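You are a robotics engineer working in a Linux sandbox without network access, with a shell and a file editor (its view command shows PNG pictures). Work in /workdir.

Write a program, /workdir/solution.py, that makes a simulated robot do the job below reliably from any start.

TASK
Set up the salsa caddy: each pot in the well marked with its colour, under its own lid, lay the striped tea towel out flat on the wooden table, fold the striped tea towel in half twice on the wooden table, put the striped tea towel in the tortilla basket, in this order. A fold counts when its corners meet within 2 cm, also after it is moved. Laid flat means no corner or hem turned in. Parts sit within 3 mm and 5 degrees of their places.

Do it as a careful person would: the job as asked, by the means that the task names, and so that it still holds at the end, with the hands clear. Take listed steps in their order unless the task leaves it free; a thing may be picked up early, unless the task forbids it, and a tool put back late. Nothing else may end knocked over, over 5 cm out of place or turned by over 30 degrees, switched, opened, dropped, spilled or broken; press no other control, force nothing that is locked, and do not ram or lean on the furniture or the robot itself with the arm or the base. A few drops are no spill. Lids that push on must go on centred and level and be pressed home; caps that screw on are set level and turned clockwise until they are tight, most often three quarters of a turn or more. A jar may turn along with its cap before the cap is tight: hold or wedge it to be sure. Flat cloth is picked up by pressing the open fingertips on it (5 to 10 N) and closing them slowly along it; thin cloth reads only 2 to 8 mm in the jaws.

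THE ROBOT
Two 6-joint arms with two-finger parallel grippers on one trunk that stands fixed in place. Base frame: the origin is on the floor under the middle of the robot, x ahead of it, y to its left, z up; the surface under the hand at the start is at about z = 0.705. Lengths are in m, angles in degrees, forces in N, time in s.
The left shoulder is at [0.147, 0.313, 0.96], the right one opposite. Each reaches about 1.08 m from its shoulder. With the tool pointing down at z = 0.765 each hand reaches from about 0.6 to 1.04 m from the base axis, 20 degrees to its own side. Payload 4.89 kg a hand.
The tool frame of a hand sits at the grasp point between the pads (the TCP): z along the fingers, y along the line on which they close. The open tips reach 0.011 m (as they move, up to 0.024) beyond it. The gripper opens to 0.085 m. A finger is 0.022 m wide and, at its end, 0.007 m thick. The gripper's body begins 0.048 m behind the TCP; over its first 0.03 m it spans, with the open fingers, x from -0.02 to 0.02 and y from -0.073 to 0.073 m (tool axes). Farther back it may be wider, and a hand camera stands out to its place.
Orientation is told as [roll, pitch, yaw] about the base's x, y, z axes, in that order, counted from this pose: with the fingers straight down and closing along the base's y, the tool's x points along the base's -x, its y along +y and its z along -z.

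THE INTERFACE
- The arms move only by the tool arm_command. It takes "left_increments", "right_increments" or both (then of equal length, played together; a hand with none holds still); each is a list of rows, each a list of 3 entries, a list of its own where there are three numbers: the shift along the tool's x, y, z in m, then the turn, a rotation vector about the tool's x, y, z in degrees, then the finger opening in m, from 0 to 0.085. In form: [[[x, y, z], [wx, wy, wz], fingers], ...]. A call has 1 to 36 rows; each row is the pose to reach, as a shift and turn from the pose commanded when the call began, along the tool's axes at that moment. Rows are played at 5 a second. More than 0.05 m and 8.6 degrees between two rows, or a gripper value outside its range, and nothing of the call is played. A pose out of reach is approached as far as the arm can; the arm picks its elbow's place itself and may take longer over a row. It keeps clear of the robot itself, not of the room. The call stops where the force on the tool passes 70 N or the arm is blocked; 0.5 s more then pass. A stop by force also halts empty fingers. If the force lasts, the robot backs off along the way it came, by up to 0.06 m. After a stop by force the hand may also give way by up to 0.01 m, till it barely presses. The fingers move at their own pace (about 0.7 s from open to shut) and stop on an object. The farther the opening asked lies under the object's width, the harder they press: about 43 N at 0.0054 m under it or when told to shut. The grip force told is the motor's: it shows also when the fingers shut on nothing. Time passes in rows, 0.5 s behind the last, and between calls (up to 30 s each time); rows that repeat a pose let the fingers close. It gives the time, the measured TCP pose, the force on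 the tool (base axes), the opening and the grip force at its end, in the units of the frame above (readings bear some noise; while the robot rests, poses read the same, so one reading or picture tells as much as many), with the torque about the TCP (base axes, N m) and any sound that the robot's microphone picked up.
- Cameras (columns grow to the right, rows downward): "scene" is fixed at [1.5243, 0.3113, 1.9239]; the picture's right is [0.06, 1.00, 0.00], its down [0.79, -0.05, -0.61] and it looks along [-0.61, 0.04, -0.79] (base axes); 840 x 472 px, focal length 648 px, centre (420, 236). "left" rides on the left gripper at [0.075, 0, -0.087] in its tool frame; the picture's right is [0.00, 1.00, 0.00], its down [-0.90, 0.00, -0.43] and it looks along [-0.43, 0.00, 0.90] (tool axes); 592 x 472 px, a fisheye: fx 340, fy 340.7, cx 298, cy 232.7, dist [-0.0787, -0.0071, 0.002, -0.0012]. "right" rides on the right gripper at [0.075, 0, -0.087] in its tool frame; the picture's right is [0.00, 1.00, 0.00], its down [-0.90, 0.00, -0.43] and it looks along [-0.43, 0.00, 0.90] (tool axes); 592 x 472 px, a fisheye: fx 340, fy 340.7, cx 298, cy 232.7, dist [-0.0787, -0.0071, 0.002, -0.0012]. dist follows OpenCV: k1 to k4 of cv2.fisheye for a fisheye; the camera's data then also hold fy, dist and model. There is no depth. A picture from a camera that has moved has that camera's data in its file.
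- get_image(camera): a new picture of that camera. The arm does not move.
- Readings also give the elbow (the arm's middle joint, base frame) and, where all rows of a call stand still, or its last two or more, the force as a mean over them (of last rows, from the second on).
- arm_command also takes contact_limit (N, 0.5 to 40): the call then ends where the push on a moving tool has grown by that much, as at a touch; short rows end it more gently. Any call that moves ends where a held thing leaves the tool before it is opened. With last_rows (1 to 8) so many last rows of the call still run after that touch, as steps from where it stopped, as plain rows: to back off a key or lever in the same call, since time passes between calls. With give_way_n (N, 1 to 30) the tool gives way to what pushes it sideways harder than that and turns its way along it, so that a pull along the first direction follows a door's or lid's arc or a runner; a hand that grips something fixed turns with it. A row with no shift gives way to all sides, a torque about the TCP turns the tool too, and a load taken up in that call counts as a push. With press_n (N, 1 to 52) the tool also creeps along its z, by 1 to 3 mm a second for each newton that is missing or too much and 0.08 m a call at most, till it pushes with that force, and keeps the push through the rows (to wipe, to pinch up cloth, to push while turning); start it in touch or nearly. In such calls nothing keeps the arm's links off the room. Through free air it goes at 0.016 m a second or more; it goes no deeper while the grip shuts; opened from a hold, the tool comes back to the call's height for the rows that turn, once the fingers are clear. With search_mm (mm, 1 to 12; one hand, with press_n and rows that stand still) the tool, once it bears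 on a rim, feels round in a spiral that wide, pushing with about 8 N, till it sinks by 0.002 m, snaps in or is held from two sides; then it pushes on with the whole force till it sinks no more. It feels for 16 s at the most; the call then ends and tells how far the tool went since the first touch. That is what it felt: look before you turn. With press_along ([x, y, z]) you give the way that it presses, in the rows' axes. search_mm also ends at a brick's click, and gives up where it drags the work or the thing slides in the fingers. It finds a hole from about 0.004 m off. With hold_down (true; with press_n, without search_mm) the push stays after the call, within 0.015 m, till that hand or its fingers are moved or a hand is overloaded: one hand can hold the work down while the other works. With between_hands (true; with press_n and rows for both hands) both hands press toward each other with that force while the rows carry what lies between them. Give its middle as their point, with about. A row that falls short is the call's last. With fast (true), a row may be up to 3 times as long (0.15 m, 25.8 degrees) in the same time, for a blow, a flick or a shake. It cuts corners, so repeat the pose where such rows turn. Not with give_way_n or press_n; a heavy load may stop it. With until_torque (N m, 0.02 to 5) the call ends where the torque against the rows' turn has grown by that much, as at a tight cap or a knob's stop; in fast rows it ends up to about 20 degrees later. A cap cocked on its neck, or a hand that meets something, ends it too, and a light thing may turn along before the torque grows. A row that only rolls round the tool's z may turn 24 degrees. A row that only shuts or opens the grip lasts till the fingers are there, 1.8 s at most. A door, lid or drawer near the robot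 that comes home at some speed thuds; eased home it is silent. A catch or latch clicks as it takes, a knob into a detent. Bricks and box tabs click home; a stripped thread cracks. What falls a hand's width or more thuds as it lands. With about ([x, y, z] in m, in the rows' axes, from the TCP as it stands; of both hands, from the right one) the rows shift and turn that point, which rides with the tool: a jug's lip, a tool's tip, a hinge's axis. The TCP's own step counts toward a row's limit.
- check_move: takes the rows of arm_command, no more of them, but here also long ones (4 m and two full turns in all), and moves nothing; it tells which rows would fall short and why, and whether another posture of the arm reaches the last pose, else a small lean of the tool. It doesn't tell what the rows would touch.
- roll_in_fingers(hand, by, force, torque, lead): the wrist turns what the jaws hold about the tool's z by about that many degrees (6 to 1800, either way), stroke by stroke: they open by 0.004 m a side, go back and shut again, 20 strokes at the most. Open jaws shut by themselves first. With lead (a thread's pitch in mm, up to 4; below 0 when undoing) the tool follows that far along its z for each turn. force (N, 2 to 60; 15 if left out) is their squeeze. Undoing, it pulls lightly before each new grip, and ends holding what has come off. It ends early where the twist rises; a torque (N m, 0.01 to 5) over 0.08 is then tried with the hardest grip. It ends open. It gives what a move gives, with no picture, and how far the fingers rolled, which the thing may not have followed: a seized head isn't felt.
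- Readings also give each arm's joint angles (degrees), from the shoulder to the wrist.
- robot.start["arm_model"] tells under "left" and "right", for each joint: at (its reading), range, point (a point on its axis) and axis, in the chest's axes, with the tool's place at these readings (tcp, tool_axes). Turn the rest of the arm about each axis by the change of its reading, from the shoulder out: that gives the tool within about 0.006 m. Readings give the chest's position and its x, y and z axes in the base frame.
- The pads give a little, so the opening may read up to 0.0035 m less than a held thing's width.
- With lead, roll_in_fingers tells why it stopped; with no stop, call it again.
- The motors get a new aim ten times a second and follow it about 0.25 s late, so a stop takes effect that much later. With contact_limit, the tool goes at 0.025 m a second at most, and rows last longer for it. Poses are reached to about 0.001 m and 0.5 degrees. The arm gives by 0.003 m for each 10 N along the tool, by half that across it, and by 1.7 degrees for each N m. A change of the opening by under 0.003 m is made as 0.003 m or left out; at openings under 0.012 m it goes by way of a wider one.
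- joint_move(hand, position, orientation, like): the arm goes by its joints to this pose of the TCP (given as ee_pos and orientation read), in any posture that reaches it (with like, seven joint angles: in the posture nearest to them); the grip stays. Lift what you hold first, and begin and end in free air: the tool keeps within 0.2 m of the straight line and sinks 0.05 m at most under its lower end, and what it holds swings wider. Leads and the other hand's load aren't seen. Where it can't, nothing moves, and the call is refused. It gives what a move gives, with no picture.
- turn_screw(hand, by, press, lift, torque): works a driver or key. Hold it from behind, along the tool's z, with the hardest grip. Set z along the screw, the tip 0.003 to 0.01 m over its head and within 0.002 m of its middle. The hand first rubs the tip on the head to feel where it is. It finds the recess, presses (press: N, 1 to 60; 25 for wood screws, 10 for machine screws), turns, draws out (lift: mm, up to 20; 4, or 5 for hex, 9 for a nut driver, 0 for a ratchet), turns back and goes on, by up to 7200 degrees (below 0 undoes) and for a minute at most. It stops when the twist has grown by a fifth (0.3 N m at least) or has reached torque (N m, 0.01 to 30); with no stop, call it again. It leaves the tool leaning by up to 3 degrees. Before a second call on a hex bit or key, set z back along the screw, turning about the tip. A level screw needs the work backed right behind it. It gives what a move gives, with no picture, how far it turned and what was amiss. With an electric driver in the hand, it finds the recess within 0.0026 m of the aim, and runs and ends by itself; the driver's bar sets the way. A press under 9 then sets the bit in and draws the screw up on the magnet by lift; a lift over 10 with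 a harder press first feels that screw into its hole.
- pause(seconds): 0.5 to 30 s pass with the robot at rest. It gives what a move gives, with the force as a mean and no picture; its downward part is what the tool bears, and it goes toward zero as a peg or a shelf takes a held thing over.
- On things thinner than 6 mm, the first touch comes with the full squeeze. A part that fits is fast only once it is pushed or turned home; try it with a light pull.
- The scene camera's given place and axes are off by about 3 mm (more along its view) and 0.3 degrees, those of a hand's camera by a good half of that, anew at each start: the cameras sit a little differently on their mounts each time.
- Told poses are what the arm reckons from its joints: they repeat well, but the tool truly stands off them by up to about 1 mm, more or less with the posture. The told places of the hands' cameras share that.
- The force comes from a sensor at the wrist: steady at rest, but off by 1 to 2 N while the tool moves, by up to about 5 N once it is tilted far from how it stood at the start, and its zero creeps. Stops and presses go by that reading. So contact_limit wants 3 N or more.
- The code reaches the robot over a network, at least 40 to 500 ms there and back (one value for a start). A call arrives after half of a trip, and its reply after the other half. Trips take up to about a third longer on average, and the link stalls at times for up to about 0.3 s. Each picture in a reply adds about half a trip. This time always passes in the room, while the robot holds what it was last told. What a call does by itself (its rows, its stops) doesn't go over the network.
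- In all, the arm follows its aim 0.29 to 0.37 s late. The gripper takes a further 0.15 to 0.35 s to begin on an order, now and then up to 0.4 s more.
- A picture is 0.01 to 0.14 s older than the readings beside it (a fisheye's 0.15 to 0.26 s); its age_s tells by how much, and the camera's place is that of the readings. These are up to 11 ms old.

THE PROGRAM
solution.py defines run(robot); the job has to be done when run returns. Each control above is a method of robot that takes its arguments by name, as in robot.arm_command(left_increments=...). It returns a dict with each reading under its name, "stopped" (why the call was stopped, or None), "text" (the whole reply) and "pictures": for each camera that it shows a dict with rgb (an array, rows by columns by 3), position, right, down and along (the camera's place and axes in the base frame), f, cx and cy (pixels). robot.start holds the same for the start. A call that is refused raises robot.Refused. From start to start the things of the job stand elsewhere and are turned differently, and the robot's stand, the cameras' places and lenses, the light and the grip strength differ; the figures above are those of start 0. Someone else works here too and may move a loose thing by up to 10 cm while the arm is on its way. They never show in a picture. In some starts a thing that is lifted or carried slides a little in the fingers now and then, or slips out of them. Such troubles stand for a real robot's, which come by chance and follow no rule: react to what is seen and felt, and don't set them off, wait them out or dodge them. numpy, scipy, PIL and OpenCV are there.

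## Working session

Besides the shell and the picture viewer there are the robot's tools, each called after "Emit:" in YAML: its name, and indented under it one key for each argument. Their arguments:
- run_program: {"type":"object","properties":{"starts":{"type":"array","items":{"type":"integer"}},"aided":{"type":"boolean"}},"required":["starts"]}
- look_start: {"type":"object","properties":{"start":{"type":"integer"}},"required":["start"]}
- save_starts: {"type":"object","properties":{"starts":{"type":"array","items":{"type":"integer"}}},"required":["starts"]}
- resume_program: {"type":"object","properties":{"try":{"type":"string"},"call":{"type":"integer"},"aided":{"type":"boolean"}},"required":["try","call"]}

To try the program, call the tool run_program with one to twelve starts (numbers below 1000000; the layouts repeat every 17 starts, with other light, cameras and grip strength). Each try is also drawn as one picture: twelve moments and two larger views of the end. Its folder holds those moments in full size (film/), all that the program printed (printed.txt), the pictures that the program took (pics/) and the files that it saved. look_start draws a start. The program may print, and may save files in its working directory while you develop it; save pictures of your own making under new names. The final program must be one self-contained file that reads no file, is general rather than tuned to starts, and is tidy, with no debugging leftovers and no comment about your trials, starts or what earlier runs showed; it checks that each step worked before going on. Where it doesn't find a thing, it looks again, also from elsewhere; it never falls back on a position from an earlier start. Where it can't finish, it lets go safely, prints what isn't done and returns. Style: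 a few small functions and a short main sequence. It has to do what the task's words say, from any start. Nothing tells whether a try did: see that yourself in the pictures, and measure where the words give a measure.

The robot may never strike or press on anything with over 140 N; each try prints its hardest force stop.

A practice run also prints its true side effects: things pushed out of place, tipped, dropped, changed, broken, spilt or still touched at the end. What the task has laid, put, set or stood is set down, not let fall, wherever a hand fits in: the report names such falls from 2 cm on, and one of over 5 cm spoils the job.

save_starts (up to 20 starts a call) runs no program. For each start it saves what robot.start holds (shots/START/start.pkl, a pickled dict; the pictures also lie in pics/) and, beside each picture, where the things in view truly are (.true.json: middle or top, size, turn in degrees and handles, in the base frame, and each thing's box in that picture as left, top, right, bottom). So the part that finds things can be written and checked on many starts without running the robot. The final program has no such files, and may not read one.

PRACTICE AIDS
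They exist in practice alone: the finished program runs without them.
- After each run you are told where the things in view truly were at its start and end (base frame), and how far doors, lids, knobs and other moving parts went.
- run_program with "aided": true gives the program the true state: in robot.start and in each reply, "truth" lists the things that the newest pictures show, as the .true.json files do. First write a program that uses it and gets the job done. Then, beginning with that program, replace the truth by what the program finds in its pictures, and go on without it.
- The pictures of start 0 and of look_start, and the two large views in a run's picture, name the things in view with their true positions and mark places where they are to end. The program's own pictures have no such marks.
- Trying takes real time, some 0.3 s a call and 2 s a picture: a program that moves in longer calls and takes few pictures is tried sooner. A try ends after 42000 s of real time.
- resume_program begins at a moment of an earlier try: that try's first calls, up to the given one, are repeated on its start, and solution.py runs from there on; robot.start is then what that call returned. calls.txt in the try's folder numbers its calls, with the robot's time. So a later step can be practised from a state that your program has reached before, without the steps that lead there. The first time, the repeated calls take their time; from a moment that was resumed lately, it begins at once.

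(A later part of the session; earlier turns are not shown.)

```bash
cd /workdir && cat src/50_see_towel.py src/70_main.py
```

```text
# ---------------------------------------------------------------- seeing the towel and its surroundings

LONG, WIDE = 0.434, 0.311
BASKET, BASKET_RIM = np.array([0.214, 0.278]), TABLE + 0.036
Box = namedtuple('Box', 'middle angle size')       # a level rectangle; size is along the angle and across it
Tip = namedtuple('Tip', 'point inward along across flaw bulk')
Tip.__doc__ = """A tip of the outline with its ways into the cloth. The flaw is under 1 for a flat corner of the towel;
the bulk is the share of its surroundings that the cloth covers."""
Hem = namedtuple('Hem', 'right left side')         # side is 1 if the cloth lies toward the robot


class Lost(Exception):
    """The towel is not where, or not as, it should be."""


def warmth(rgb):
    """About 0 for white, 0.5 to 1 for wood, more for the stripes."""
    return ndimage.gaussian_filter(np.log(rgb[..., 0] / rgb[..., 2]), 0.6)


def corners_of(box):
    return box.middle + (np.array([(-1, -1), (1, -1), (1, 1), (-1, 1)]) * box.size / 2) @ [ray(box.angle), ray(box.angle + 90)]


def find_table_edge(picture):
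    """The x at which the bright, warm table top begins."""
    x, y, _ = picture['position']
    grid = Grid((x - 0.135, x + 0.05), (y - 0.2, y + 0.2), 0.001)
    rgb, seen = sample(picture, grid.points(TABLE))
    wood = warmth(rgb) + np.log(rgb[..., 0])
    steps = np.median((wood[6:] - wood[:-6]) * seen[:-6], 1)
    return grid.xy[3 + steps.argmax(), 0, 0] if steps.max() > 0.25 else None


def find_basket(picture, near):
    """The basket's opening, which is yellower than all around it, or None."""
    grid, best = Grid.around((0, 0), 0.3, 0.003), (0.05, None)
    inner, outer = (tuple(np.rint(size[::-1] / grid.cell).astype(int) | 1) for size in (BASKET, BASKET + 0.06))
    for angle in np.arange(-36, 37, 1.5):
        xy = near + grid.xy @ np.array([ray(angle), ray(angle + 90)])
        rgb, seen = sample(picture, np.dstack([xy, np.full(xy.shape[:2], BASKET_RIM)]))
        yellow = np.log(rgb[..., 1] ** 2 / rgb[..., 0] / rgb[..., 2])
        yellow = np.clip(yellow - np.median(yellow[seen]), -0.05, 0.25) * seen
        score = 2.5 * (cv2.blur(yellow, inner) - cv2.blur(yellow, outer))
        if score.max() > best[0]:
            best = score.max(), Box(xy[np.unravel_index(score.argmax(), score.shape)], angle, BASKET)
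    return best[1]


def find_step(picture, point, way, width):
    """The sharpest edge about a point that crosses a direction, rather one that leads into the white."""
    offsets = np.arange(-0.016, 0.016, 0.0005)
    xy = point + offsets[:, None, None] * way + np.linspace(-width, width, 17)[:, None] * ray(heading(way) + 90)
    whiteness = np.log(sample(picture, np.dstack([xy, np.full(xy.shape[:2], TABLE + 0.002)]))[0][..., 2] + 30)
    steps = whiteness[6:] - whiteness[:-6]
    score = ndimage.gaussian_filter(np.maximum(steps, -0.5 * steps).mean(1), 1.5)
    print('   STEP', r3(offsets[3 + score.argmax()], 4), r3(score.max(), 2))
    if score.max() < 0.12:
        raise Lost
    return point + offsets[3 + score.argmax()] * way


class Cloth:
    """The towel's white bands in one steep picture, with the stripes between them."""

    def __init__(self, picture, grid, z=TABLE + 0.002):
        self.rgb, self.seen = sample(picture, grid.points(z))
        self.grid, self.warm = grid, warmth(self.rgb)
        self.white = self.white_bands(self.rgb, self.seen)
        body = ndimage.binary_fill_holes(grid.morph(self.white, cv2.MORPH_CLOSE, 0.022))
        self.cover(body & grid.morph(biggest(grid.morph(body, cv2.MORPH_OPEN, 0.016)), cv2.MORPH_DILATE, 0.014), self.white)
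        rows, columns = np.gradient(grid.blur(self.warm, 0.002))
        self.grain = -(rows + 1j * columns) ** 2 * (self.depth > 0.004)      # twice the stripes' direction
        self.lay = np.arctan2(grid.blur(self.grain.imag, 0.01), grid.blur(self.grain.real, 0.01))
        self.white_depth = grid.depth(self.white & self.mask)

    def cover(self, mask, sharp):
        """Take a mask as the cloth; its rim counts where it is sharp."""
        self.mask, self.points, self.depth = mask, self.grid.xy[mask], self.grid.depth(mask)
        self.area, self.rim = len(self.points) * self.grid.cell ** 2, mask & sharp & (self.depth < self.grid.cell)

    def whole(self):
        """The cloth with a stripe that runs along its rim; the stripes farther in teach how it differs from the ground."""
        grid, colour, whole = self.grid, np.log(self.rgb), copy(self)
        stripes = colour[(self.white_depth < -0.003) & (self.depth > 0.004)]
        ground = colour[self.seen & (np.abs(self.depth + 0.022) < 0.008)]
        if min(len(stripes), len(ground)) > 50:
            contrast = stripes.mean(0) - ground.mean(0)
            weights = np.linalg.solve(np.cov(stripes.T) + np.cov(ground.T) + 1e-4 * np.eye(3), contrast)
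            hem = ((colour - ground.mean(0)) @ weights > 0.6 * contrast @ weights) & (self.depth > -0.016)
            whole.cover(biggest(grid.morph(grid.morph(self.mask | hem, cv2.MORPH_CLOSE, 0.006), cv2.MORPH_OPEN, 0.006)), True)
        return whole

    def white_bands(self, rgb, seen):
        """Grow the surely white up to sharp edges; glare fades softly into the wood and so stays out."""
        grid, blue = self.grid, rgb[..., 2]
        ground = ndimage.grey_closing(self.warm, size=2 * [int(0.07 / grid.cell)])
        sure = seen & (ground - self.warm > 0.5) & (blue > 1.25 * np.median(blue[seen]))
        sure &= biggest(grid.morph(grid.morph(sure, cv2.MORPH_CLOSE, 0.022), cv2.MORPH_OPEN, 0.02))
        if not sure.any():
            return sure
        excess, dim = self.warm - np.median(self.warm[sure]), blue / np.median(blue[sure])
        beside_edge = grid.morph(ndimage.gaussian_gradient_magnitude(self.warm, 1) > 0.07, cv2.MORPH_DILATE, 0.012)
        seeds = np.where(sure & beside_edge & (np.abs(excess) < 0.07), 1, 2 * (~seen | (np.abs(excess - 0.1) > 0.32) | (dim < 0.45)))
        image = np.uint8(np.clip(np.dstack([60 + 200 * excess, 100 * dim, 0 * dim]), 0, 255))
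        labels = cv2.watershed(np.pad(image, ((1, 1), (1, 1), (0, 0))), np.pad(seeds.astype(np.int32), 1))[1:-1, 1:-1]
        return (labels == 1) | (labels < 0) & (excess < 0.35)

    def inside(self, xy):
        return self.grid.read(self.depth, xy)

    def tips(self):
        hull = cv2.approxPolyDP(cv2.convexHull(np.float32(1000 * self.points)), 6, True)[:, 0].astype(float) / 1000
        return [self.tip_at(point) for point in hull]

    def tip_at(self, point):
        """One of the towel's corners has two straight edges that meet squarely, one of them along the stripes."""
        distance = np.linalg.norm(self.grid.xy - point, axis=-1)
        inward, bulk = unit(self.grid.xy[self.mask & (distance < 0.05)].mean(0) - point), self.mask[distance < 0.05].mean()
        grain = self.grain[distance < 0.08].sum()
        rim = self.grid.xy[self.rim & (distance > 0.02) & (distance < 0.08)]
        edges = [rim[side * (rim - point) @ ray(heading(inward) + 90) > 0] for side in (1, -1)]
        if min(map(len, edges)) < 10:
            return Tip(point, inward, inward, inward, 9.0, bulk)
        ways, normals = np.array([np.linalg.svd(edge - edge.mean(0))[2] for edge in edges]).swapaxes(0, 1)
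        apex = np.linalg.lstsq(normals, [edge.mean(0) @ normal for edge, normal in zip(edges, normals)], rcond=None)[0]
        along, across = sorted((way * np.sign(way @ inward) for way in ways), key=lambda way: abs(wrap(2 * heading(way) - np.degrees(np.angle(grain)))))
        flaw = max(np.linalg.norm(self.points - apex, axis=1).min() / 0.008, abs(along @ across) / 0.25,
                   max(np.std(edge @ normal) for edge, normal in zip(edges, normals)) / 0.0027,
                   abs(wrap(2 * heading(along) - np.degrees(np.angle(grain)))) / 25)
        return Tip(apex if flaw < 2 else point, inward, along, across, flaw, bulk)

    def pinch_spot(self, point, angles, margin):
        """The place nearest to a point where both fingertips rest on cloth, and the line along which they close."""
        spots = Grid.around(point, 0.09, 0.002).xy.reshape(-1, 2)
        best = (np.inf, None, None)
        for angle in angles:
            tips = np.array(list(product((-0.0235, 0, 0.0235), (-0.008, 0.008)))) @ [ray(angle), ray(angle + 90)]
            cost = np.linalg.norm(spots - point, axis=1) + 5 * np.maximum(margin - self.inside(spots[:, None] + tips).min(1), 0)
            best = min(best, (cost.min(), spots[cost.argmin()], angle), key=lambda choice: choice[0])
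        return best[1:]

    def stripes(self, xy, reach=0.04):
        """The heading of the stripes about a point."""
        return np.degrees(np.angle(self.grain[np.linalg.norm(self.grid.xy - xy, axis=-1) < reach].sum())) / 2

    def parallel(self, angle):
        """1 where the stripes run at this heading, -1 where they run across it."""
        return np.cos(self.lay - np.radians(2 * angle))

    def long_bands(self):
        """The middle lines, from right to left, of the white bands that show for nearly the towel's length."""
        across, along = np.moveaxis(Grid((-0.24, 0.24), (-0.3, 0.3), 0.003).xy[..., None], 2, 0)
        runs, bands = [], []
        for angle, bend in product(range(30, 151, 3), (-0.5, 0, 0.5)):
            xy = self.points.mean(0) + along * ray(angle) + (across + bend * along ** 2) * ray(angle + 90)
            inside = self.grid.read(np.minimum(1000 * self.white_depth - 1.5, self.parallel(angle) - 0.3), xy) > 0
            labels, _ = ndimage.label(inside, [[0, 0, 0], [1, 1, 1], [0, 0, 0]])
            runs += [xy[run][0] for run in ndimage.find_objects(labels) if run[1].stop - run[1].start > 100]
        for run in sorted(runs, key=len, reverse=True):
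            if all(np.linalg.norm(band - run[len(run) // 2], axis=1).min() > 0.025 for band in bands):
                shifts = np.outer(np.linspace(-0.016, 0.016, 17), ray(heading(run[-1] - run[0]) + 90))
                middle = shifts[self.grid.read(self.white_depth, run[:, None] + shifts).argmax(1)]
                bands.append(run + ndimage.median_filter(middle, (21, 1)))
        return bands

    def long_hems(self):
        """Where to pinch the long hems that lie on top: in their outermost white band, near its ends. Those with
        flat corners come first, and of these the far one, since drawing the towel over the table's edge smooths it."""
        hems, tips = [], self.tips()
        for band in self.long_bands():
            angle = heading(band[-1] - band[0])
            across, neighbour = ray(angle + 90), (self.parallel(angle) > 0.6) & (self.white_depth > 0.009)
            beside = [self.grid.read(neighbour, band + np.array([0.04, 0.05])[:, None, None] * side * across).max(0).mean() for side in (1, -1)]
            if min(beside) > 0.3 or max(beside) < 0.45:
                continue
            side, spots = np.sign(beside[0] - beside[1]), []
            merit = min(0.003 * len(band), 0.41) + 0.008 * side
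            for end, inward in ((band[0], ray(angle)), (band[-1], -ray(angle))):
                spot = end + 0.03 * inward - 0.014 * side * across
                tip = min(tips, key=lambda tip: np.linalg.norm(tip.point - end))
                if np.linalg.norm(tip.point - end) < 0.06:
                    spot += inward * min((tip.point - end) @ inward, 0)
                    merit += 0.08 * (2 - np.clip(tip.flaw, 1, 2))
                spots.append(self.pinch_spot(spot, [angle], 0.004)[0])
            hems.append((merit, Hem(*spots, side)))
        return [hem for _, hem in sorted(hems, key=lambda pair: -pair[0])]

    def box(self):
        """The least rectangle around the outline, its first size more along x."""
        middle, size, angle = cv2.minAreaRect(np.float32(1000 * self.points))
        return Box(np.array(middle) / 1000, wrap(angle, 90), np.array(size)[::1 if abs(wrap(angle, 180)) < 45 else -1] / 1000)

    def corners(self):
        """The tips nearest to the corners of the box."""
        return [self.tip_at(self.points[np.linalg.norm(self.points - xy, axis=1).argmin()]) for xy in corners_of(self.box())]

    def unevenness(self):
        """Under 1 if the towel lies flat: it has its full size, and no corner or hem is turned in."""
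        corners = self.corners()
        a, b, c, d = (corner.point for corner in corners)
        sides = np.linalg.norm([b - a, c - d, d - a, c - b], axis=1)
        return max(*(corner.flaw / 1.15 for corner in corners), *np.abs(sides - (WIDE, WIDE, LONG, LONG)) / 0.014,
                   (1 - self.area / WIDE / LONG) / 0.035)

    def measures(self, size):
        """Whether the outline is a well filled rectangle of about this size."""
        found = self.box().size if self.area else np.zeros(2)
        return np.abs(found - size - 0.004).max() < 0.02 and self.area > 0.9 * found.prod()

    def dog_ears(self):
        """The corners of the box that a towel which otherwise lies flat leaves bare."""
        if not self.measures(np.array([WIDE, LONG])):
            return []
        return [xy for xy, tip in zip(corners_of(self.box()), self.corners())
                if tip.flaw > 1.15 and 0.007 < np.linalg.norm(self.points - xy, axis=1).min() < 0.04]

    def halving_line(self, insets=(0, 0)):
        """Two points, near its ends, of the line that runs away from the robot and halves the cloth."""
        axes = np.array([ray(self.box().angle), ray(self.box().angle + 90)])
        along, across = axes @ self.points.T
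        core = along[np.abs(across - across.mean()) < 0.025]
        ends = np.percentile(core, 0.5) + insets[0], np.percentile(core, 99.5) - insets[1]
        return np.array([(end, (np.max(section) + np.min(section)) / 2) for end in ends
                         for section in [across[np.abs(along - end) < 0.022]]]) @ axes

    def white_side(self):
        """The way from the stripe's edge that halves the towel into the white beside it."""
        box = self.box()
        along, across = [ray(box.angle), ray(box.angle + 90)] @ (self.grid.xy[self.white & self.mask] - box.middle).T
        offsets = across[along > 0] - np.percentile(across[along > 0], (0.5, 99.5)).mean()
        return ray(box.angle + 90) * np.sign(offsets[np.abs(offsets) < 0.024].mean())


# ---------------------------------------------------------------- the job

def run(robot):
    arms, todo = Arms(robot), ['set up the salsa caddy', 'lay out, fold and stow the tea towel']
    try:
        arms.move({'right': [To([0.45, -0.25, 1.1], 0)], 'left': [To([0.575, 0.58, 1.05], 0)]})
        salsa = Salsa(arms)
        salsa.set_up()
        todo.pop(0)
        towel = Towel(arms, salsa.caddy)
        towel.make_room()
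        towel.put_away()
        print('The job is done.')
    except GiveUp as reason:
        print(f"Stopped because {reason}. Not done: {'; '.join(todo)}.")
    arms.move({hand: [arms.above(hand, max(1.05 - arms.position(hand)[2], 0))] for hand in SIDE})
```

```bash
cd /workdir && cat src/30_ware.py src/40_salsa.py
```

```text
# ---------------------------------------------------------------- seeing the caddy, pots and lids

TABLE = 0.705
COLOURS = ('red', 'yellow', 'green')
CADDY_TOP, WELL_SPACING, LABEL_TO_WELL = TABLE + 0.024, 0.07, 0.0425
SEAT = {'pot': TABLE + 0.036, 'lid': TABLE + 0.068}                # height of the middle when in place
OUTER = {'pot': ((-0.024, 0.0265), (0.024, 0.027)),                 # rings: (height above the middle, radius)
         'seated pot': ((-0.012, 0.0267), (0.024, 0.027)),
         'lid': ((-0.0145, 0.0228), (-0.0078, 0.027), (-0.0068, 0.027), (0.0145, 0.0075)),
         'seated lid': ((-0.044, 0.0267), (-0.0068, 0.027), (0.0145, 0.0075))}
INNER = {'pot': ((0.024, 0.0235),), 'seated pot': ((0.024, 0.0235),), 'well': ((0.0, 0.0272),)}
AROUND = ray(np.arange(0, 360, 6)).T
Ware = namedtuple('Ware', 'kind colour middle axis')
Caddy = namedtuple('Caddy', 'wells across')


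def tint(rgb, colour):
    """How strongly pixels show a colour; about 0 for wood and white, 0.3 and more for the glazes."""
    r, g, b = np.moveaxis(ndimage.gaussian_filter(rgb, (0.7, 0.7, 0)), -1, 0)
    strength = {'red': r - g - 1.5 * np.abs(g - b), 'green': 1.3 * np.minimum(g - r, g - b),
                'yellow': g - b - np.maximum(0.8 * (r - g), 3 * (g - r))}[colour]
    return np.clip(strength / (np.maximum(r, g) + 12), 0, 0.4)


def label_score(strength):
    """Where a raster of 2 mm cells shows a label: coloured at both ends, plain for some way before it."""
    patch = cv2.blur(strength, (5, 7))
    before = np.maximum(np.roll(cv2.blur(strength, (25, 5)), 7, 0), 1.5 * np.roll(cv2.blur(strength, (25, 15)), 20, 0))
    ends = patch - np.maximum(before, 0.7 * np.roll(patch, -7, 0))
    return (np.roll(ends, 10, 1) + np.roll(ends, -10, 1)) / 2 - np.abs(np.roll(ends, 10, 1) - np.roll(ends, -10, 1)) / 4


def find_caddy(picture, near, half):
    """The middle of each colour's well and the direction from its label to it, from the row of labels."""
    grid, best = Grid.around((0, 0), half, 0.002), (0.135, None)
    for angle in range(-36, 37, 4):
        xy = near + grid.xy @ np.array([ray(angle), ray(angle + 90)])
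        rgb, seen = sample(picture, np.dstack([xy, np.full(xy.shape[:2], CADDY_TOP)]))
        bars = [label_score(tint(rgb, colour) * seen) * np.roll(seen, 10, 0) for colour in COLOURS]
        for places in permutations((-1, 0, 1)):
            score = np.cbrt(np.prod([np.roll(bar, -35 * place, 1).clip(0) for bar, place in zip(bars, places)], 0))
            if score.max() > best[0]:
                middle = xy[np.unravel_index(score.argmax(), score.shape)] + LABEL_TO_WELL * ray(angle)
                wells = middle + WELL_SPACING * np.outer(places, ray(angle + 90))
                best = score.max(), Caddy(dict(zip(COLOURS, wells)), ray(angle))
    return best[1]


def contour(picture, ware, rings):
    """For each direction, the farthest point that some of a thing's rings cover on the table's level."""
    circle = np.c_[AROUND, np.zeros(len(AROUND))] @ turn(lean_between(UP, ware.axis)).T
    points = onto_level(picture, np.vstack([ware.middle + height * ware.axis + radius * circle for height, radius in rings]), TABLE)
    return points[np.argmax(points @ AROUND.T, 0)]


def find_edges(picture, points, reach, colour=None):
    """Along each direction from a contour, where a colour (or else the dark) ends, and whether it does."""
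    step = 0.5 * np.linalg.norm(at(points.mean(0), TABLE) - picture['position']) / picture['f']
    offsets = step * np.arange(-int(reach / step) - 6, int(reach / step) + 7)
    xy = points[:, None] + offsets[:, None] * AROUND[:, None]
    rgb = sample(picture, np.dstack([xy, np.full(xy.shape[:2], TABLE)]))[0]
    if colour:
        strength = tint(rgb, colour)
        strength = np.clip((strength - np.median(strength[:, -1]) - 0.02) / 0.1, 0, 1)
        score = np.linalg.norm(rgb[:, 3:-7] - rgb[:, 7:-3], axis=-1) * (strength[:, :-10] - strength[:, 10:])
    else:
        score = 100 * np.log(rgb[:, 7:-3].sum(-1) / rgb[:, 3:-7].sum(-1))
    return xy[np.arange(len(xy)), 5 + score.argmax(1)], score.max(1) > 8


def fit(ware, picture, shift=(0.01, 0.01, 0.005), tilt=20.0, reaches=(0.014, 0.009, 0.005, 0.0025)):
    """The pose that suits a picture best, and the share of its contours that the picture confirms."""
    basis = turn(lean_between(UP, ware.axis))
    shapes = [(rings, colour) for rings, colour in ((OUTER.get(ware.kind), ware.colour), (INNER.get(ware.kind), None)) if rings]

    def posed(x):
        return ware._replace(middle=ware.middle + x[:3] * shift, axis=basis @ turn([x[3] * tilt, x[4] * tilt, 0]) @ UP)

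    def misses(x):
        return np.concatenate([np.sum((xy - contour(picture, posed(x), rings)) * AROUND, 1)[found]
                               for (rings, _), (xy, found) in zip(shapes, edges)])

    x = np.zeros(5)
    for reach in reaches:
        edges = [find_edges(picture, contour(picture, posed(x), rings), reach, colour) for rings, colour in shapes]
        x = least_squares(lambda y: np.r_[np.arctan(misses(y - 1) * 3 / reach), y - 1], x + 1, max_nfev=15, xtol=1e-3).x - 1
    return posed(x), np.sum(np.abs(misses(x)) < 0.0012) / len(AROUND) / len(shapes)


def hollow(brightness):
    dark, bright = np.percentile(brightness, (5, 85))
    return dark < 0.65 * bright


def fit_resting(ware, picture):
    """Like fit, but a thing counts as upright unless a tilt suits the picture clearly better."""
    upright, tilted = fit(ware, picture, tilt=0), fit(ware, picture)
    return tilted if tilted[1] > upright[1] + 0.04 else upright


def find_ware(picture, near, half, kind, colour, caddy):
    """The pot or lid of a colour about a place, or None."""
    grid, z = Grid.around(near, half, 0.002), TABLE + {'pot': 0.031, 'lid': 0.022}[kind]
    rgb, seen = sample(picture, grid.points(z))
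    strength = tint(rgb, colour) * seen
    label = grid.xy - onto_level(picture, at(caddy.wells[colour] - LABEL_TO_WELL * caddy.across, CADDY_TOP), z)
    strength[(np.abs(label @ caddy.across) < 0.012) & (np.linalg.norm(label, axis=-1) < 0.03)] = 0
    score = grid.blur(strength, 0.013) - grid.blur(np.minimum(strength, 0.2), 0.05)
    found = [(None, 0.5)]
    for _ in range(3):
        if score.max() < 0.1:
            break
        distance = np.linalg.norm(grid.xy - grid.xy[np.unravel_index(score.argmax(), score.shape)], axis=-1)
        body = biggest((distance < 0.055) & (strength > 0.6 * np.percentile(strength[distance < 0.02], 70)), distance < 0.02)
        if hollow(rgb.max(-1)[body]) == (kind == 'pot'):
            middle = at(grid.xy[body].mean(0), z)
            raised = at(onto_level(picture, middle, SEAT[kind]), SEAT[kind])
            on_caddy = min(np.linalg.norm(raised[:2] - well) for well in caddy.wells.values()) < 0.025
            found.append(fit_resting(Ware(kind, colour, raised if on_caddy else middle, UP), picture))
        score[(distance < 0.04) | body] = 0
    return max(found, key=lambda pair: pair[1])[0]


def shown_in_place(picture, caddy, kind, colour):
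    """Whether a picture shows the open pot, or the pot under its lid, in the well of its colour."""
    seat = at(caddy.wells[colour], SEAT[kind])
    ware, share = fit(Ware('seated ' + kind, colour, seat, UP), picture, (0.004, 0.004, 0.004), 0, (0.009, 0.005, 0.003))
    top = at(ware.middle, SEAT['lid'] - 0.008) + np.arange(0.01, 0.026, 0.001)[:, None, None] * np.c_[AROUND, 0 * AROUND[:, 0]]
    print('   shown', kind, colour, r3(ware.middle - seat), r3(share, 2), hollow(sample(picture, top)[0].max(-1)))
    return (share > 0.42 and np.linalg.norm(ware.middle[:2] - seat[:2]) < 0.006
            and hollow(sample(picture, top)[0].max(-1)) == (kind == 'pot'))


# ---------------------------------------------------------------- setting up the caddy

Grip = namedtuple('Grip', 'height before shut width carry foot')
GRIPS = {'pot': Grip(height=0.021, before=OPEN, shut=0.048, width=0.0535, carry=TABLE + 0.125, foot=0.012),
         'lid': Grip(height=0.026, before=0.05, shut=0.008, width=0.016, carry=TABLE + 0.135, foot=0.0065)}
SPOTS = ((0, 0), (0.12, 0), (0, -0.2), (0, 0.2), (-0.12, 0), (0.25, -0.15), (0.25, 0.15))


class Salsa:
    """The left hand puts the pots into their wells and the lids onto their pots."""

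    def __init__(self, arms):
        self.arms, self.caddy, self.seated, self.origin = arms, None, set(), None

    def move(self, *way, **options):
        return self.arms.move({'left': way}, **options)

    def look(self, xy, z=TABLE + 0.345):
        self.move(To(at(xy + (0.095, 0), z), 0))
        return self.arms.picture('left')

    def survey(self):
        """Find the caddy afresh; gives the picture."""
        near = np.mean(list(self.caddy.wells.values()), 0) if self.caddy else np.array([0.48, 0.58])
        for spot in SPOTS:
            picture = self.look(near + spot)
            self.caddy = find_caddy(picture, near + spot, 0.26)
            if self.caddy:
                middle = np.mean(list(self.caddy.wells.values()), 0)
                return picture if np.linalg.norm(middle - near - spot) < 0.04 else self.survey()
        raise GiveUp('the salsa caddy is not to be seen')

    def search(self, picture, kind, colour, attempt):
        """Find a loose pot or lid, and the yaw that keeps the fingers farthest from the other things."""
        near = np.mean(list(self.caddy.wells.values()), 0)
        for spot in np.roll(SPOTS, -(attempt // 2), 0):
            picture = self.look(near + spot) if any(spot) else picture
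            ware = find_ware(picture, near + spot + (0.1, 0), 0.3, kind, colour, self.caddy)
            if ware:
                others = [find_ware(picture, ware.middle, 0.14, 'pot', other, self.caddy) for other in COLOURS
                          if (kind, colour) != ('pot', other)]
                return ware, free_yaw(ware, [other.middle[:2] for other in others if other])
        raise GiveUp(f'the {colour} {kind} is not to be seen')

    def look_closely(self, ware, yaw):
        """The thing as it stands now; where it glares, it is looked at from another side."""
        for side in (yaw, yaw - np.copysign(90, yaw)):
            self.move(To(at(ware.middle, ware.middle[2] + 0.125), side, OPEN))
            found = find_ware(self.arms.picture('left'), ware.middle, 0.07, ware.kind, ware.colour, self.caddy)
            if found:
                return found
        return None

    def pick(self, ware, yaw):
        """Look closely, take the thing along its axis and lift it; tells whether it is held."""
        grip = GRIPS[ware.kind]
        ware = self.look_closely(ware, yaw)
        if not ware:
            return False
        self.origin = grasp = ware.middle + grip.height * ware.axis
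        self.move(To(grasp + 0.045 * ware.axis, yaw, grip.before, lean_between(UP, ware.axis)))
        if not self.move(self.arms.toward('left', grasp), step=0.005, contact_limit=6):
            self.move(To(opening=grip.shut))
        if abs(self.arms.opening('left') - grip.width) > 0.004 or self.arms.aim['left'].opening > grip.width:
            self.withdraw(grip.before)
            return False
        return not self.move(self.arms.above('left', 0.02), To(at(grasp, grip.carry)), step=0.03)

    def withdraw(self, opening):
        self.move(To(opening=opening))
        self.move(self.arms.above('left', 0.07), To(opening=OPEN))

    def aim(self, kind, colour):
        """See the held thing and its place in one picture; gives the waypoint that would seat it."""
        arms, grip = self.arms, GRIPS[kind]
        yaw = heading(self.caddy.across) + np.copysign(90, arms.aim['left'].yaw)
        well = self.caddy.wells[colour]
        if self.move(To(at(well + 0.075 * ray(yaw), grip.carry), yaw), step=0.03):
            return None
        picture, tcp = arms.picture('left'), arms.position('left')
        held, _ = fit(Ware(kind, colour, tcp - grip.height * UP, UP), picture, (0.004, 0.004, 0.005), 8, (0.02, 0.012, 0.007, 0.004))
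        place = Ware('well', None, at(well, CADDY_TOP), UP) if kind == 'pot' else Ware('seated pot', colour, at(well, SEAT['pot']), UP)
        seen, share = fit(place, picture, (0.005, 0.005, 0.005), 0, (0.012, 0.008, 0.005, 0.003))
        print('   aim', r3(held.middle - tcp, 4), r3(held.axis), r3(seen.middle - place.middle, 4), r3(share, 2))
        if share < 0.65:
            return None
        lean = lean_between(held.axis, UP) * (held.axis[2] < np.cos(np.radians(2)))
        return To(at(well, SEAT[kind]) + seen.middle - place.middle - turn(lean) @ (held.middle - tcp), yaw, None, lean)

    def insert(self, goal, kind):
        """Lower the held thing and press it home; where it lands on the rim, step away from the point that bears."""
        arms, foot, seat = self.arms, GRIPS[kind].foot, goal.position
        self.move(goal._replace(position=at(seat, arms.position('left')[2])), goal._replace(position=seat + (foot + 0.005) * UP), step=0.025)
        for _ in range(8):
            self.move(arms.toward('left', seat - 0.005 * UP), step=0.002, contact_limit=4)
            touch, force, moment = arms.position('left'), arms.force('left'), arms.moment('left')
            self.move(arms.above('left', -0.003), To())
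            push, torque = arms.force('left') - force, arms.moment('left') - moment
            print('   insert', r3(touch - goal.position, 4), r3(push, 1), r3(torque))
            if not self.holds(kind):
                return False
            if touch[2] - seat[2] < foot / 2 - 0.0002 and push[2] > 2:
                return True
            if push[2] > 2:
                seat = at(touch - 0.0008 * unit(np.cross(UP, torque) - 0.045 * push * (1, 1, 0)), seat[2])
                self.move(arms.above('left', 0.006), arms.toward('left', at(seat, touch[2] + 0.002)), step=0.006)
        self.move(To(at(seat, GRIPS[kind].carry)))
        return False

    def holds(self, kind):
        return abs(self.arms.opening('left') - GRIPS[kind].width) < 0.004

    def place(self, kind, colour):
        """Seat the held thing, or else set it back where it stood."""
        for attempt in range(4):
            if attempt:
                self.survey()
            goal = self.aim(kind, colour)
            if goal and self.holds(kind) and self.insert(goal, kind):
                self.seated.add((kind, colour))
                break
            if not self.holds(kind):
                break
        else:
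            self.move(To(at(self.origin, GRIPS[kind].carry)))
            self.move(To(self.origin - 0.012 * UP), step=0.005, contact_limit=4)
        self.withdraw(GRIPS[kind].width + 0.016)

    def set_up(self):
        attempts = Counter()
        while True:
            picture = self.survey()
            for colour in COLOURS:
                kind = 'lid' if ('lid', colour) in self.seated else 'pot'
                if (kind, colour) in self.seated and not shown_in_place(picture, self.caddy, kind, colour):
                    self.seated.discard((kind, colour))
            missing = [thing for thing in product(SEAT, COLOURS) if thing not in self.seated]
            print('MISSING', missing)
            if not missing:
                return
            kind, colour = missing[0]
            if attempts[kind, colour] == 7:
                raise GiveUp(f'the {colour} {kind} does not go into its place')
            if self.pick(*self.search(picture, kind, colour, attempts[kind, colour])):
                self.place(kind, colour)
            attempts[kind, colour] += 1


def free_yaw(ware, obstacles):
    """The yaw at which the open fingers keep clear of obstacles and close along the thing's tilt, if any."""
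    def merit(yaw):
        fingers = ware.middle[:2] + np.outer((0.048, -0.048), ray(yaw + 90))
        room = min([0.06] + [np.linalg.norm(fingers - xy, axis=1).min() for xy in obstacles])
        return room + 0.03 * abs(ware.axis[:2] @ ray(yaw + 90)) - 0.00001 * abs(yaw)
    return max(range(-90, 91, 15), key=merit)
```

```bash
cd /workdir && cat x.sh build.py dev/x.py dev/log.py dev/cfg.py dev/gaps.py dev/full.py; cat dev/e54.py; cat t37.py; ls dev runs | head -150
```

```text
#!/bin/bash
# x.sh eNN "dict args"
echo "P = dict($2)" > dev/par.py; python3 build.py dev/log.py dev/x.py dev/gaps.py dev/par.py dev/$1.py
import sys,glob
files=[f for f in sorted(glob.glob('src/*.py'))]+sys.argv[1:]
open('solution.py','w').write(''.join(open(f).read() for f in files))
compile(open('solution.py').read(),'solution.py','exec')

# helpers for resumed experiments
colour_gains = lambda picture: np.ones(3)
def begin(robot):
    robot.start.setdefault('pictures', {}); [robot.start['pictures'].setdefault(h, None) for h in SIDE]
    robot = Logged(robot); arms = Arms(robot)
    if not robot.things('wooden table') or not robot.things('striped tea towel'): robot.get_image(camera='left')
    tx, ty, _ = (robot.things('wooden table') or [{'top': (.686, -.136, 0)}])[0]['top']
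    t = Towel(arms, Caddy({'red': np.array([tx - .346 + .14, ty + .256 + .33])}, ray(0)))
    for b in robot.things('tortilla basket'):
        if 'top' in b: t.basket = Box(np.array(b['top'][:2]), b['yaw'] + 90, BASKET)
    return robot, arms, t
def own(robot): return np.array(robot.things('striped tea towel')[0]['own_corners'])
def say(robot, arms, what):
    c = own(robot); V = lambda i, j: np.round(1000 * (c[i] - c[j])).astype(int).tolist(); D = lambda i, j: round(1000 * np.linalg.norm(c[i] - c[j]))
    pairs = [(i, j) for i in range(4) for j in range(i) if D(i, j) < 130]
    builtins.print(f'#{robot.n}', what, 'w', arms.opening('left'), arms.opening('right'), 'z', np.round(1000 * c[:, 2] - 705).astype(int).tolist(), ' '.join(f'{i}{j}:{V(i, j)}'.replace(' ', '') for i, j in pairs))
def pair(middle, angle, half, z=None, lean=0):
    return {hand: To((lambda xy: xy if z is None else at(xy, z))(np.add(middle, side * half * ray(angle))), angle, None, side * lean * at(ray(angle + 90), 0)) for hand, side in SIDE.items()}
def ways(*pairs): return {hand: [p[hand] for p in pairs] for hand in SIDE}
def land(robot, t, middle, angle, half, length, x, lean=0, push=0.035):
    arms, high = t.arms, TOUCH + length + 0.035
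    t.carry(ways(pair(middle, angle, half, high, lean)), 0.025); say(robot, arms, 'hang')
    back = (max(t.edge - 0.05, 0.3), t.y)
    t.carry(ways(*[pair(middle + (back - middle) * k / 4, angle + (90 - angle) * k / 4, half, high, lean) for k in range(1, 5)], pair(back, 90, half, TOUCH + 0.07, lean)), 0.025); say(robot, arms, 'beyond')
    t.carry(ways(pair((t.edge + 0.03, t.y), 90, half, TOUCH + 0.03, lean), pair((t.edge + x - 0.025, t.y), 90, half, TOUCH + 0.025, lean), pair((t.edge + x, t.y), 90, half, TOUCH + 0.008, lean)), 0.02); say(robot, arms, 'drawn')
    arms.move({hand: [To(opening=0.02)] for hand in SIDE})
    arms.move(ways(pair((t.edge + x + push, t.y), 90, half, TOUCH + 0.008, lean)), step=0.012)
    t.rise(); say(robot, arms, 'released')
def nip(robot, t, hand, xy, yaw, force, opening, rows=1, lean=None, until=0.012):
    arms = t.arms; M = lambda *w, **k: arms.move({hand: list(w)}, **k)
    M(*[To(at(xy, TOUCH + r), yaw, opening, lean) for r in (0.08, 0.02)])
    M(arms.above(hand, -0.03), step=0.005, contact_limit=4)
    M(*[To()] * (2 + int(force > 12) * 4), press_n=force); z = arms.position(hand)[2]; f = arms.force(hand)[2]
    M(*[To(opening=o) for o in np.linspace(opening, until, rows + 1)[1:]], press_n=force); w = arms.opening(hand); f2 = arms.force(hand)[2]
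    M(arms.above(hand, 0.003 + 0.0003 * max(force - 8, 0))._replace(opening=0))
    M(arms.above(hand, 0.04), step=0.015)
    say(robot, arms, f'F{force} o{opening} rows{rows} z{z} f{f},{f2} w{w}')
def unnip(t, hand, opening):
    arms = t.arms; M = lambda *w, **k: arms.move({hand: list(w)}, **k)
    M(arms.above(hand, -0.04), step=0.015); M(To(), To(opening=opening), To(), press_n=3); M(arms.above(hand, 0.06))
def tilted(middle, half, rise, lean, tilt, opening=None):
    return {h: w._replace(opening=opening, lean=Rotation.from_matrix(turn([0, tilt, 0]) @ turn(w.lean)).as_rotvec(degrees=True)) for h, w in pair(middle, 90, half, TOUCH + rise, lean).items()}
def draw(robot, t, half, x, lean, tilt=35, y=None):
    arms = t.arms; y = t.y if y is None else y
    t.carry(ways(tilted((t.edge + 0.03, t.y), half, 0.03, lean, 0), tilted((t.edge + x - 0.025, y), half, 0.025, lean, tilt), tilted((t.edge + x, y), half, 0.009, lean, tilt)), 0.02); say(robot, arms, 'drawn')
    arms.move({hand: [To(opening=0.018)] for hand in SIDE}); say(robot, arms, 'opened')
    arms.move(ways(tilted((t.edge + x + 0.04, y), half, 0.035, lean, tilt)), step=0.015)
    t.rise(); say(robot, arms, f"released top {robot.things('striped tea towel')[0]['top_z']}")


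import builtins, os, time
START = int(os.getcwd().split('start')[-1].split('_')[0]) if 'start' in os.getcwd().split('/')[-1] else -1
def print(*a):
    with open('log.txt', 'a') as f: builtins.print(*a, file=f)
def r3(v, n=3): return np.round(np.asarray(v, float), n).tolist()
LIMIT = 3600
class TimeUp(Exception): pass
class Logged:
    def __init__(s, r): s.r = r; s.start = r.start; s.Refused = r.Refused; s.truth = {}; s.n = 0; s.last = None; s.t0 = time.time(); s.keep(r.start)
    def keep(s, r):
        if 'truth' in r: s.truth = r['truth']
    def things(s, n): return [t for t in s.truth if t['name'] == n]
    def tell(s):
        for t in s.things('striped tea towel'):
            line = f"   TOWEL {t['own_corners']} open {t['lies_open']} top {t['top_z']}".replace(', ', ',')
            if line != s.last: print(line); s.last = line
    def __getattr__(s, name):
        def call(**k):
            if time.time() - s.t0 > LIMIT: raise TimeUp
            r = getattr(s.r, name)(**k); s.n += 1; s.keep(r)
            if name == 'get_image':
                print(f"#{s.n} PIC {k['camera']}")
                if 'truth' in r:
                    import json; json.dump(r['truth'], open(f'truth{s.n:03d}.json', 'w'))
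            else:
                for h in SIDE:
                    if h + '_increments' in k or name != 'arm_command':
                        o = {a: b for a, b in k.items() if 'incr' not in a}
                        print(f"#{s.n} t={r['t']:.0f}/{time.time()-s.t0:.0f} {h[0]} {r[h+'_ee_pos']} o={r[h+'_orientation']} F={r[h+'_ft_force']} w={r[h+'_opening']} g={r[h+'_grasp_force']} {o or ''} {(r['stopped'] or '')[:150]}".replace(', ', ','))
            s.text = r.get('text'); s.tell()
            return r
        return call

LIMIT = 6000
TOWEL_ONLY = lambda s: True
AGAIN = True

def towel_truth(robot): return (robot.things('striped tea towel') or [None])[0]
def gaps(robot):
    t = towel_truth(robot)
    if not t: return None
    c = np.array(t['own_corners']); d = lambda i, j: round(1000 * np.linalg.norm(c[i] - c[j]))
    return [d(0, 1), d(2, 3), d(0, 3), d(1, 2), d(0, 2), d(1, 3)]
def report(robot):
    global print
    plain = print
    def print(*a):
        plain(*a)
        if a and a[0] == 'GRIP' and a[1] == 2 and 'AGAIN' in globals(): robot.get_image(camera='right')
        if a and a[0] == 'FOLDED':
            g = gaps(robot); plain('   GAPS', g)
            if g: builtins.print(f"{'#%d ' % robot.n * (a[1] == 1)}{max(g[:2]) if a[1] == 1 else max(g)}", end=', ' if a[1] < 3 else '; ')
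        if a and str(a[0]).startswith(('Stopped', 'The job')): builtins.print(*a)

# dev wrapper: logs every call, reports truth at the checks; TOWEL_ONLY starts skip the pots; AGAIN repeats the towel
_run = run
def run(robot):
    robot = Logged(robot); report(robot)
    if TOWEL_ONLY(START): Salsa.set_up = Salsa.survey
    if AGAIN:
        once = Towel.put_away
        def put_away(self):
            while True:
                once(self); print('ACCEPTED'); builtins.print('ok', end=' ')
                if time.time() - robot.t0 > LIMIT - 1500: return
                self.fetch(self.look_in_basket())
        Towel.put_away = put_away
    try: _run(robot)
    except TimeUp: builtins.print('TIME UP at', robot.n)
def run(robot):
    robot, arms, t = begin(robot); report(robot)
    cloth = Cloth(arms.picture('left'), t.room()).whole()
    gather = t.gather
    def seen(*a, **k): gather(*a, **k); say(robot, arms, 'gathered')
    t.gather = seen
    t.fold(t.bare_hem(cloth), FOLDS[1])
    cloth = t.look_closely(); say(robot, arms, f'{r3(cloth.box().size)}')
    if P.get('stow'):
        t.basket = t.find_basket(); t.stow(cloth); cloth = t.look_in_basket().whole(); say(robot, arms, f'{r3(cloth.box().size)} {r3(cloth.box().middle - t.basket.middle)}')
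import sys,glob,re,json,numpy as np
run=sys.argv[1]
def vec(c,order): return ' '.join(str(np.round(1000*(c[k]-c[order[0]])[:2]).astype(int).tolist()).replace(' ','') for k in order[1:])
for d in sorted(glob.glob(f'runs/{run}_start*')):
    last=None; n=0; out=''; order=None; L=open(d+'/log.txt').read().split('\n')
    for i,l in enumerate(L):
        if 'TOWEL' in l: last=np.array(json.loads(re.search(r'(\[\[.*\]\])',l)[1])); top=l.split()[-1]
        if l.startswith('#'): n=int(re.match(r'#(\d+)',l)[1])
        if l.startswith('FOLDED 1'):
            c=last; pairs=[]
            for a,b in ((0,1),(2,3)):
                t,b=(a,b) if c[a,2]>c[b,2] else (b,a); pairs.append((c[b,1],t,b))
            pairs.sort(); (_,tr,br),(_,tl,bl)=pairs
            print(out); out=f"{d[-2:]}#{n} F1 {vec(c,[br,tr])}{vec(c,[bl,tl])}"
        if l.startswith('TOP'): out+=' top'+l.split()[1][3:]
        if l.startswith('GRIP 2'): out+=' g'+','.join(w[3:] for w in l.split()[2:])
        if l.startswith('FOLDED 2') or l.startswith('FOLDED 3'):
            order=[tr,br,bl,tl] if last[tr,2]<last[tl,2] else [tl,bl,br,tr]
            out+=f" F{l[7]}#{n} {vec(last,order)} h{top[3:]} "+l[9:].replace(' ','').replace('0.','.')
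        if "'contact_limit': 6" in l and ' l ' in l:
            w=[re.search(r'w=(\S+)',x)[1] for x in L[i+1:i+6] if x.startswith('#') and 'w=' in x][:2]; out+=' stow'+','.join(x[3:] for x in w)
    print(out,end='')
dev:
base.py
cam.py
cfg.py
data7.py
e1.py
e10.py
e11.py
e13.py
e14.py
e2.py
e20.py
e21.py
e22.py
e23.py
e24.py
e25.py
e26.py
e27.py
e28.py
e29.py
e3.py
e30.py
e31.py
e32.py
e33.py
e34.py
e35.py
e36.py
e37.py
e38.py
e39.py
e4.py
e40.py
e41.py
e42.py
e43.py
e44.py
e45.py
e46.py
e47.py
e48.py
e49.py
e50.py
e51.py
e52.py
e53.py
e54.py
e6.py
e7.py
e9.py
flat.py
full.py
gaps.py
kin.py
log.py
logs.py
old50b.py
old50c.py
old60.py
old60b.py
old60c.py
old_cloth.py
par.py
reach.py
x.py

runs:
002_start0
003_start0
003_start11
003_start7
004_start0
004_start1
004_start11
004_start14
004_start16
004_start8
005_start11
006_start0
006_start1
006_start10
006_start11
006_start12
006_start13
006_start14
006_start16
006_start2
006_start5
006_start7
006_start8
007_start0
007_start1
007_start10
007_start11
007_start13
007_start14
007_start2
007_start5
007_start7
007_start8
008_start20
008_start21
008_start22
008_start23
008_start26
008_start29
008_start32
008_start33
009_start0
009_start1
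009_start11
009_start14
009_start20
009_start21
009_start23
009_start26
009_start29
009_start5
009_start7
009_start8
010_start8
011_start8
012_start8
013_start34
013_start35
013_start36
013_start37
013_start38
013_start39
013_start40
013_start41
013_start43
013_start46
013_start47
013_start49
014_start41
017_start50
017_start51
017_start52
017_start53
017_start54
017_start55
017_start56
017_start57
017_start58
017_start59
017_start60
017_start61
018_start55
```

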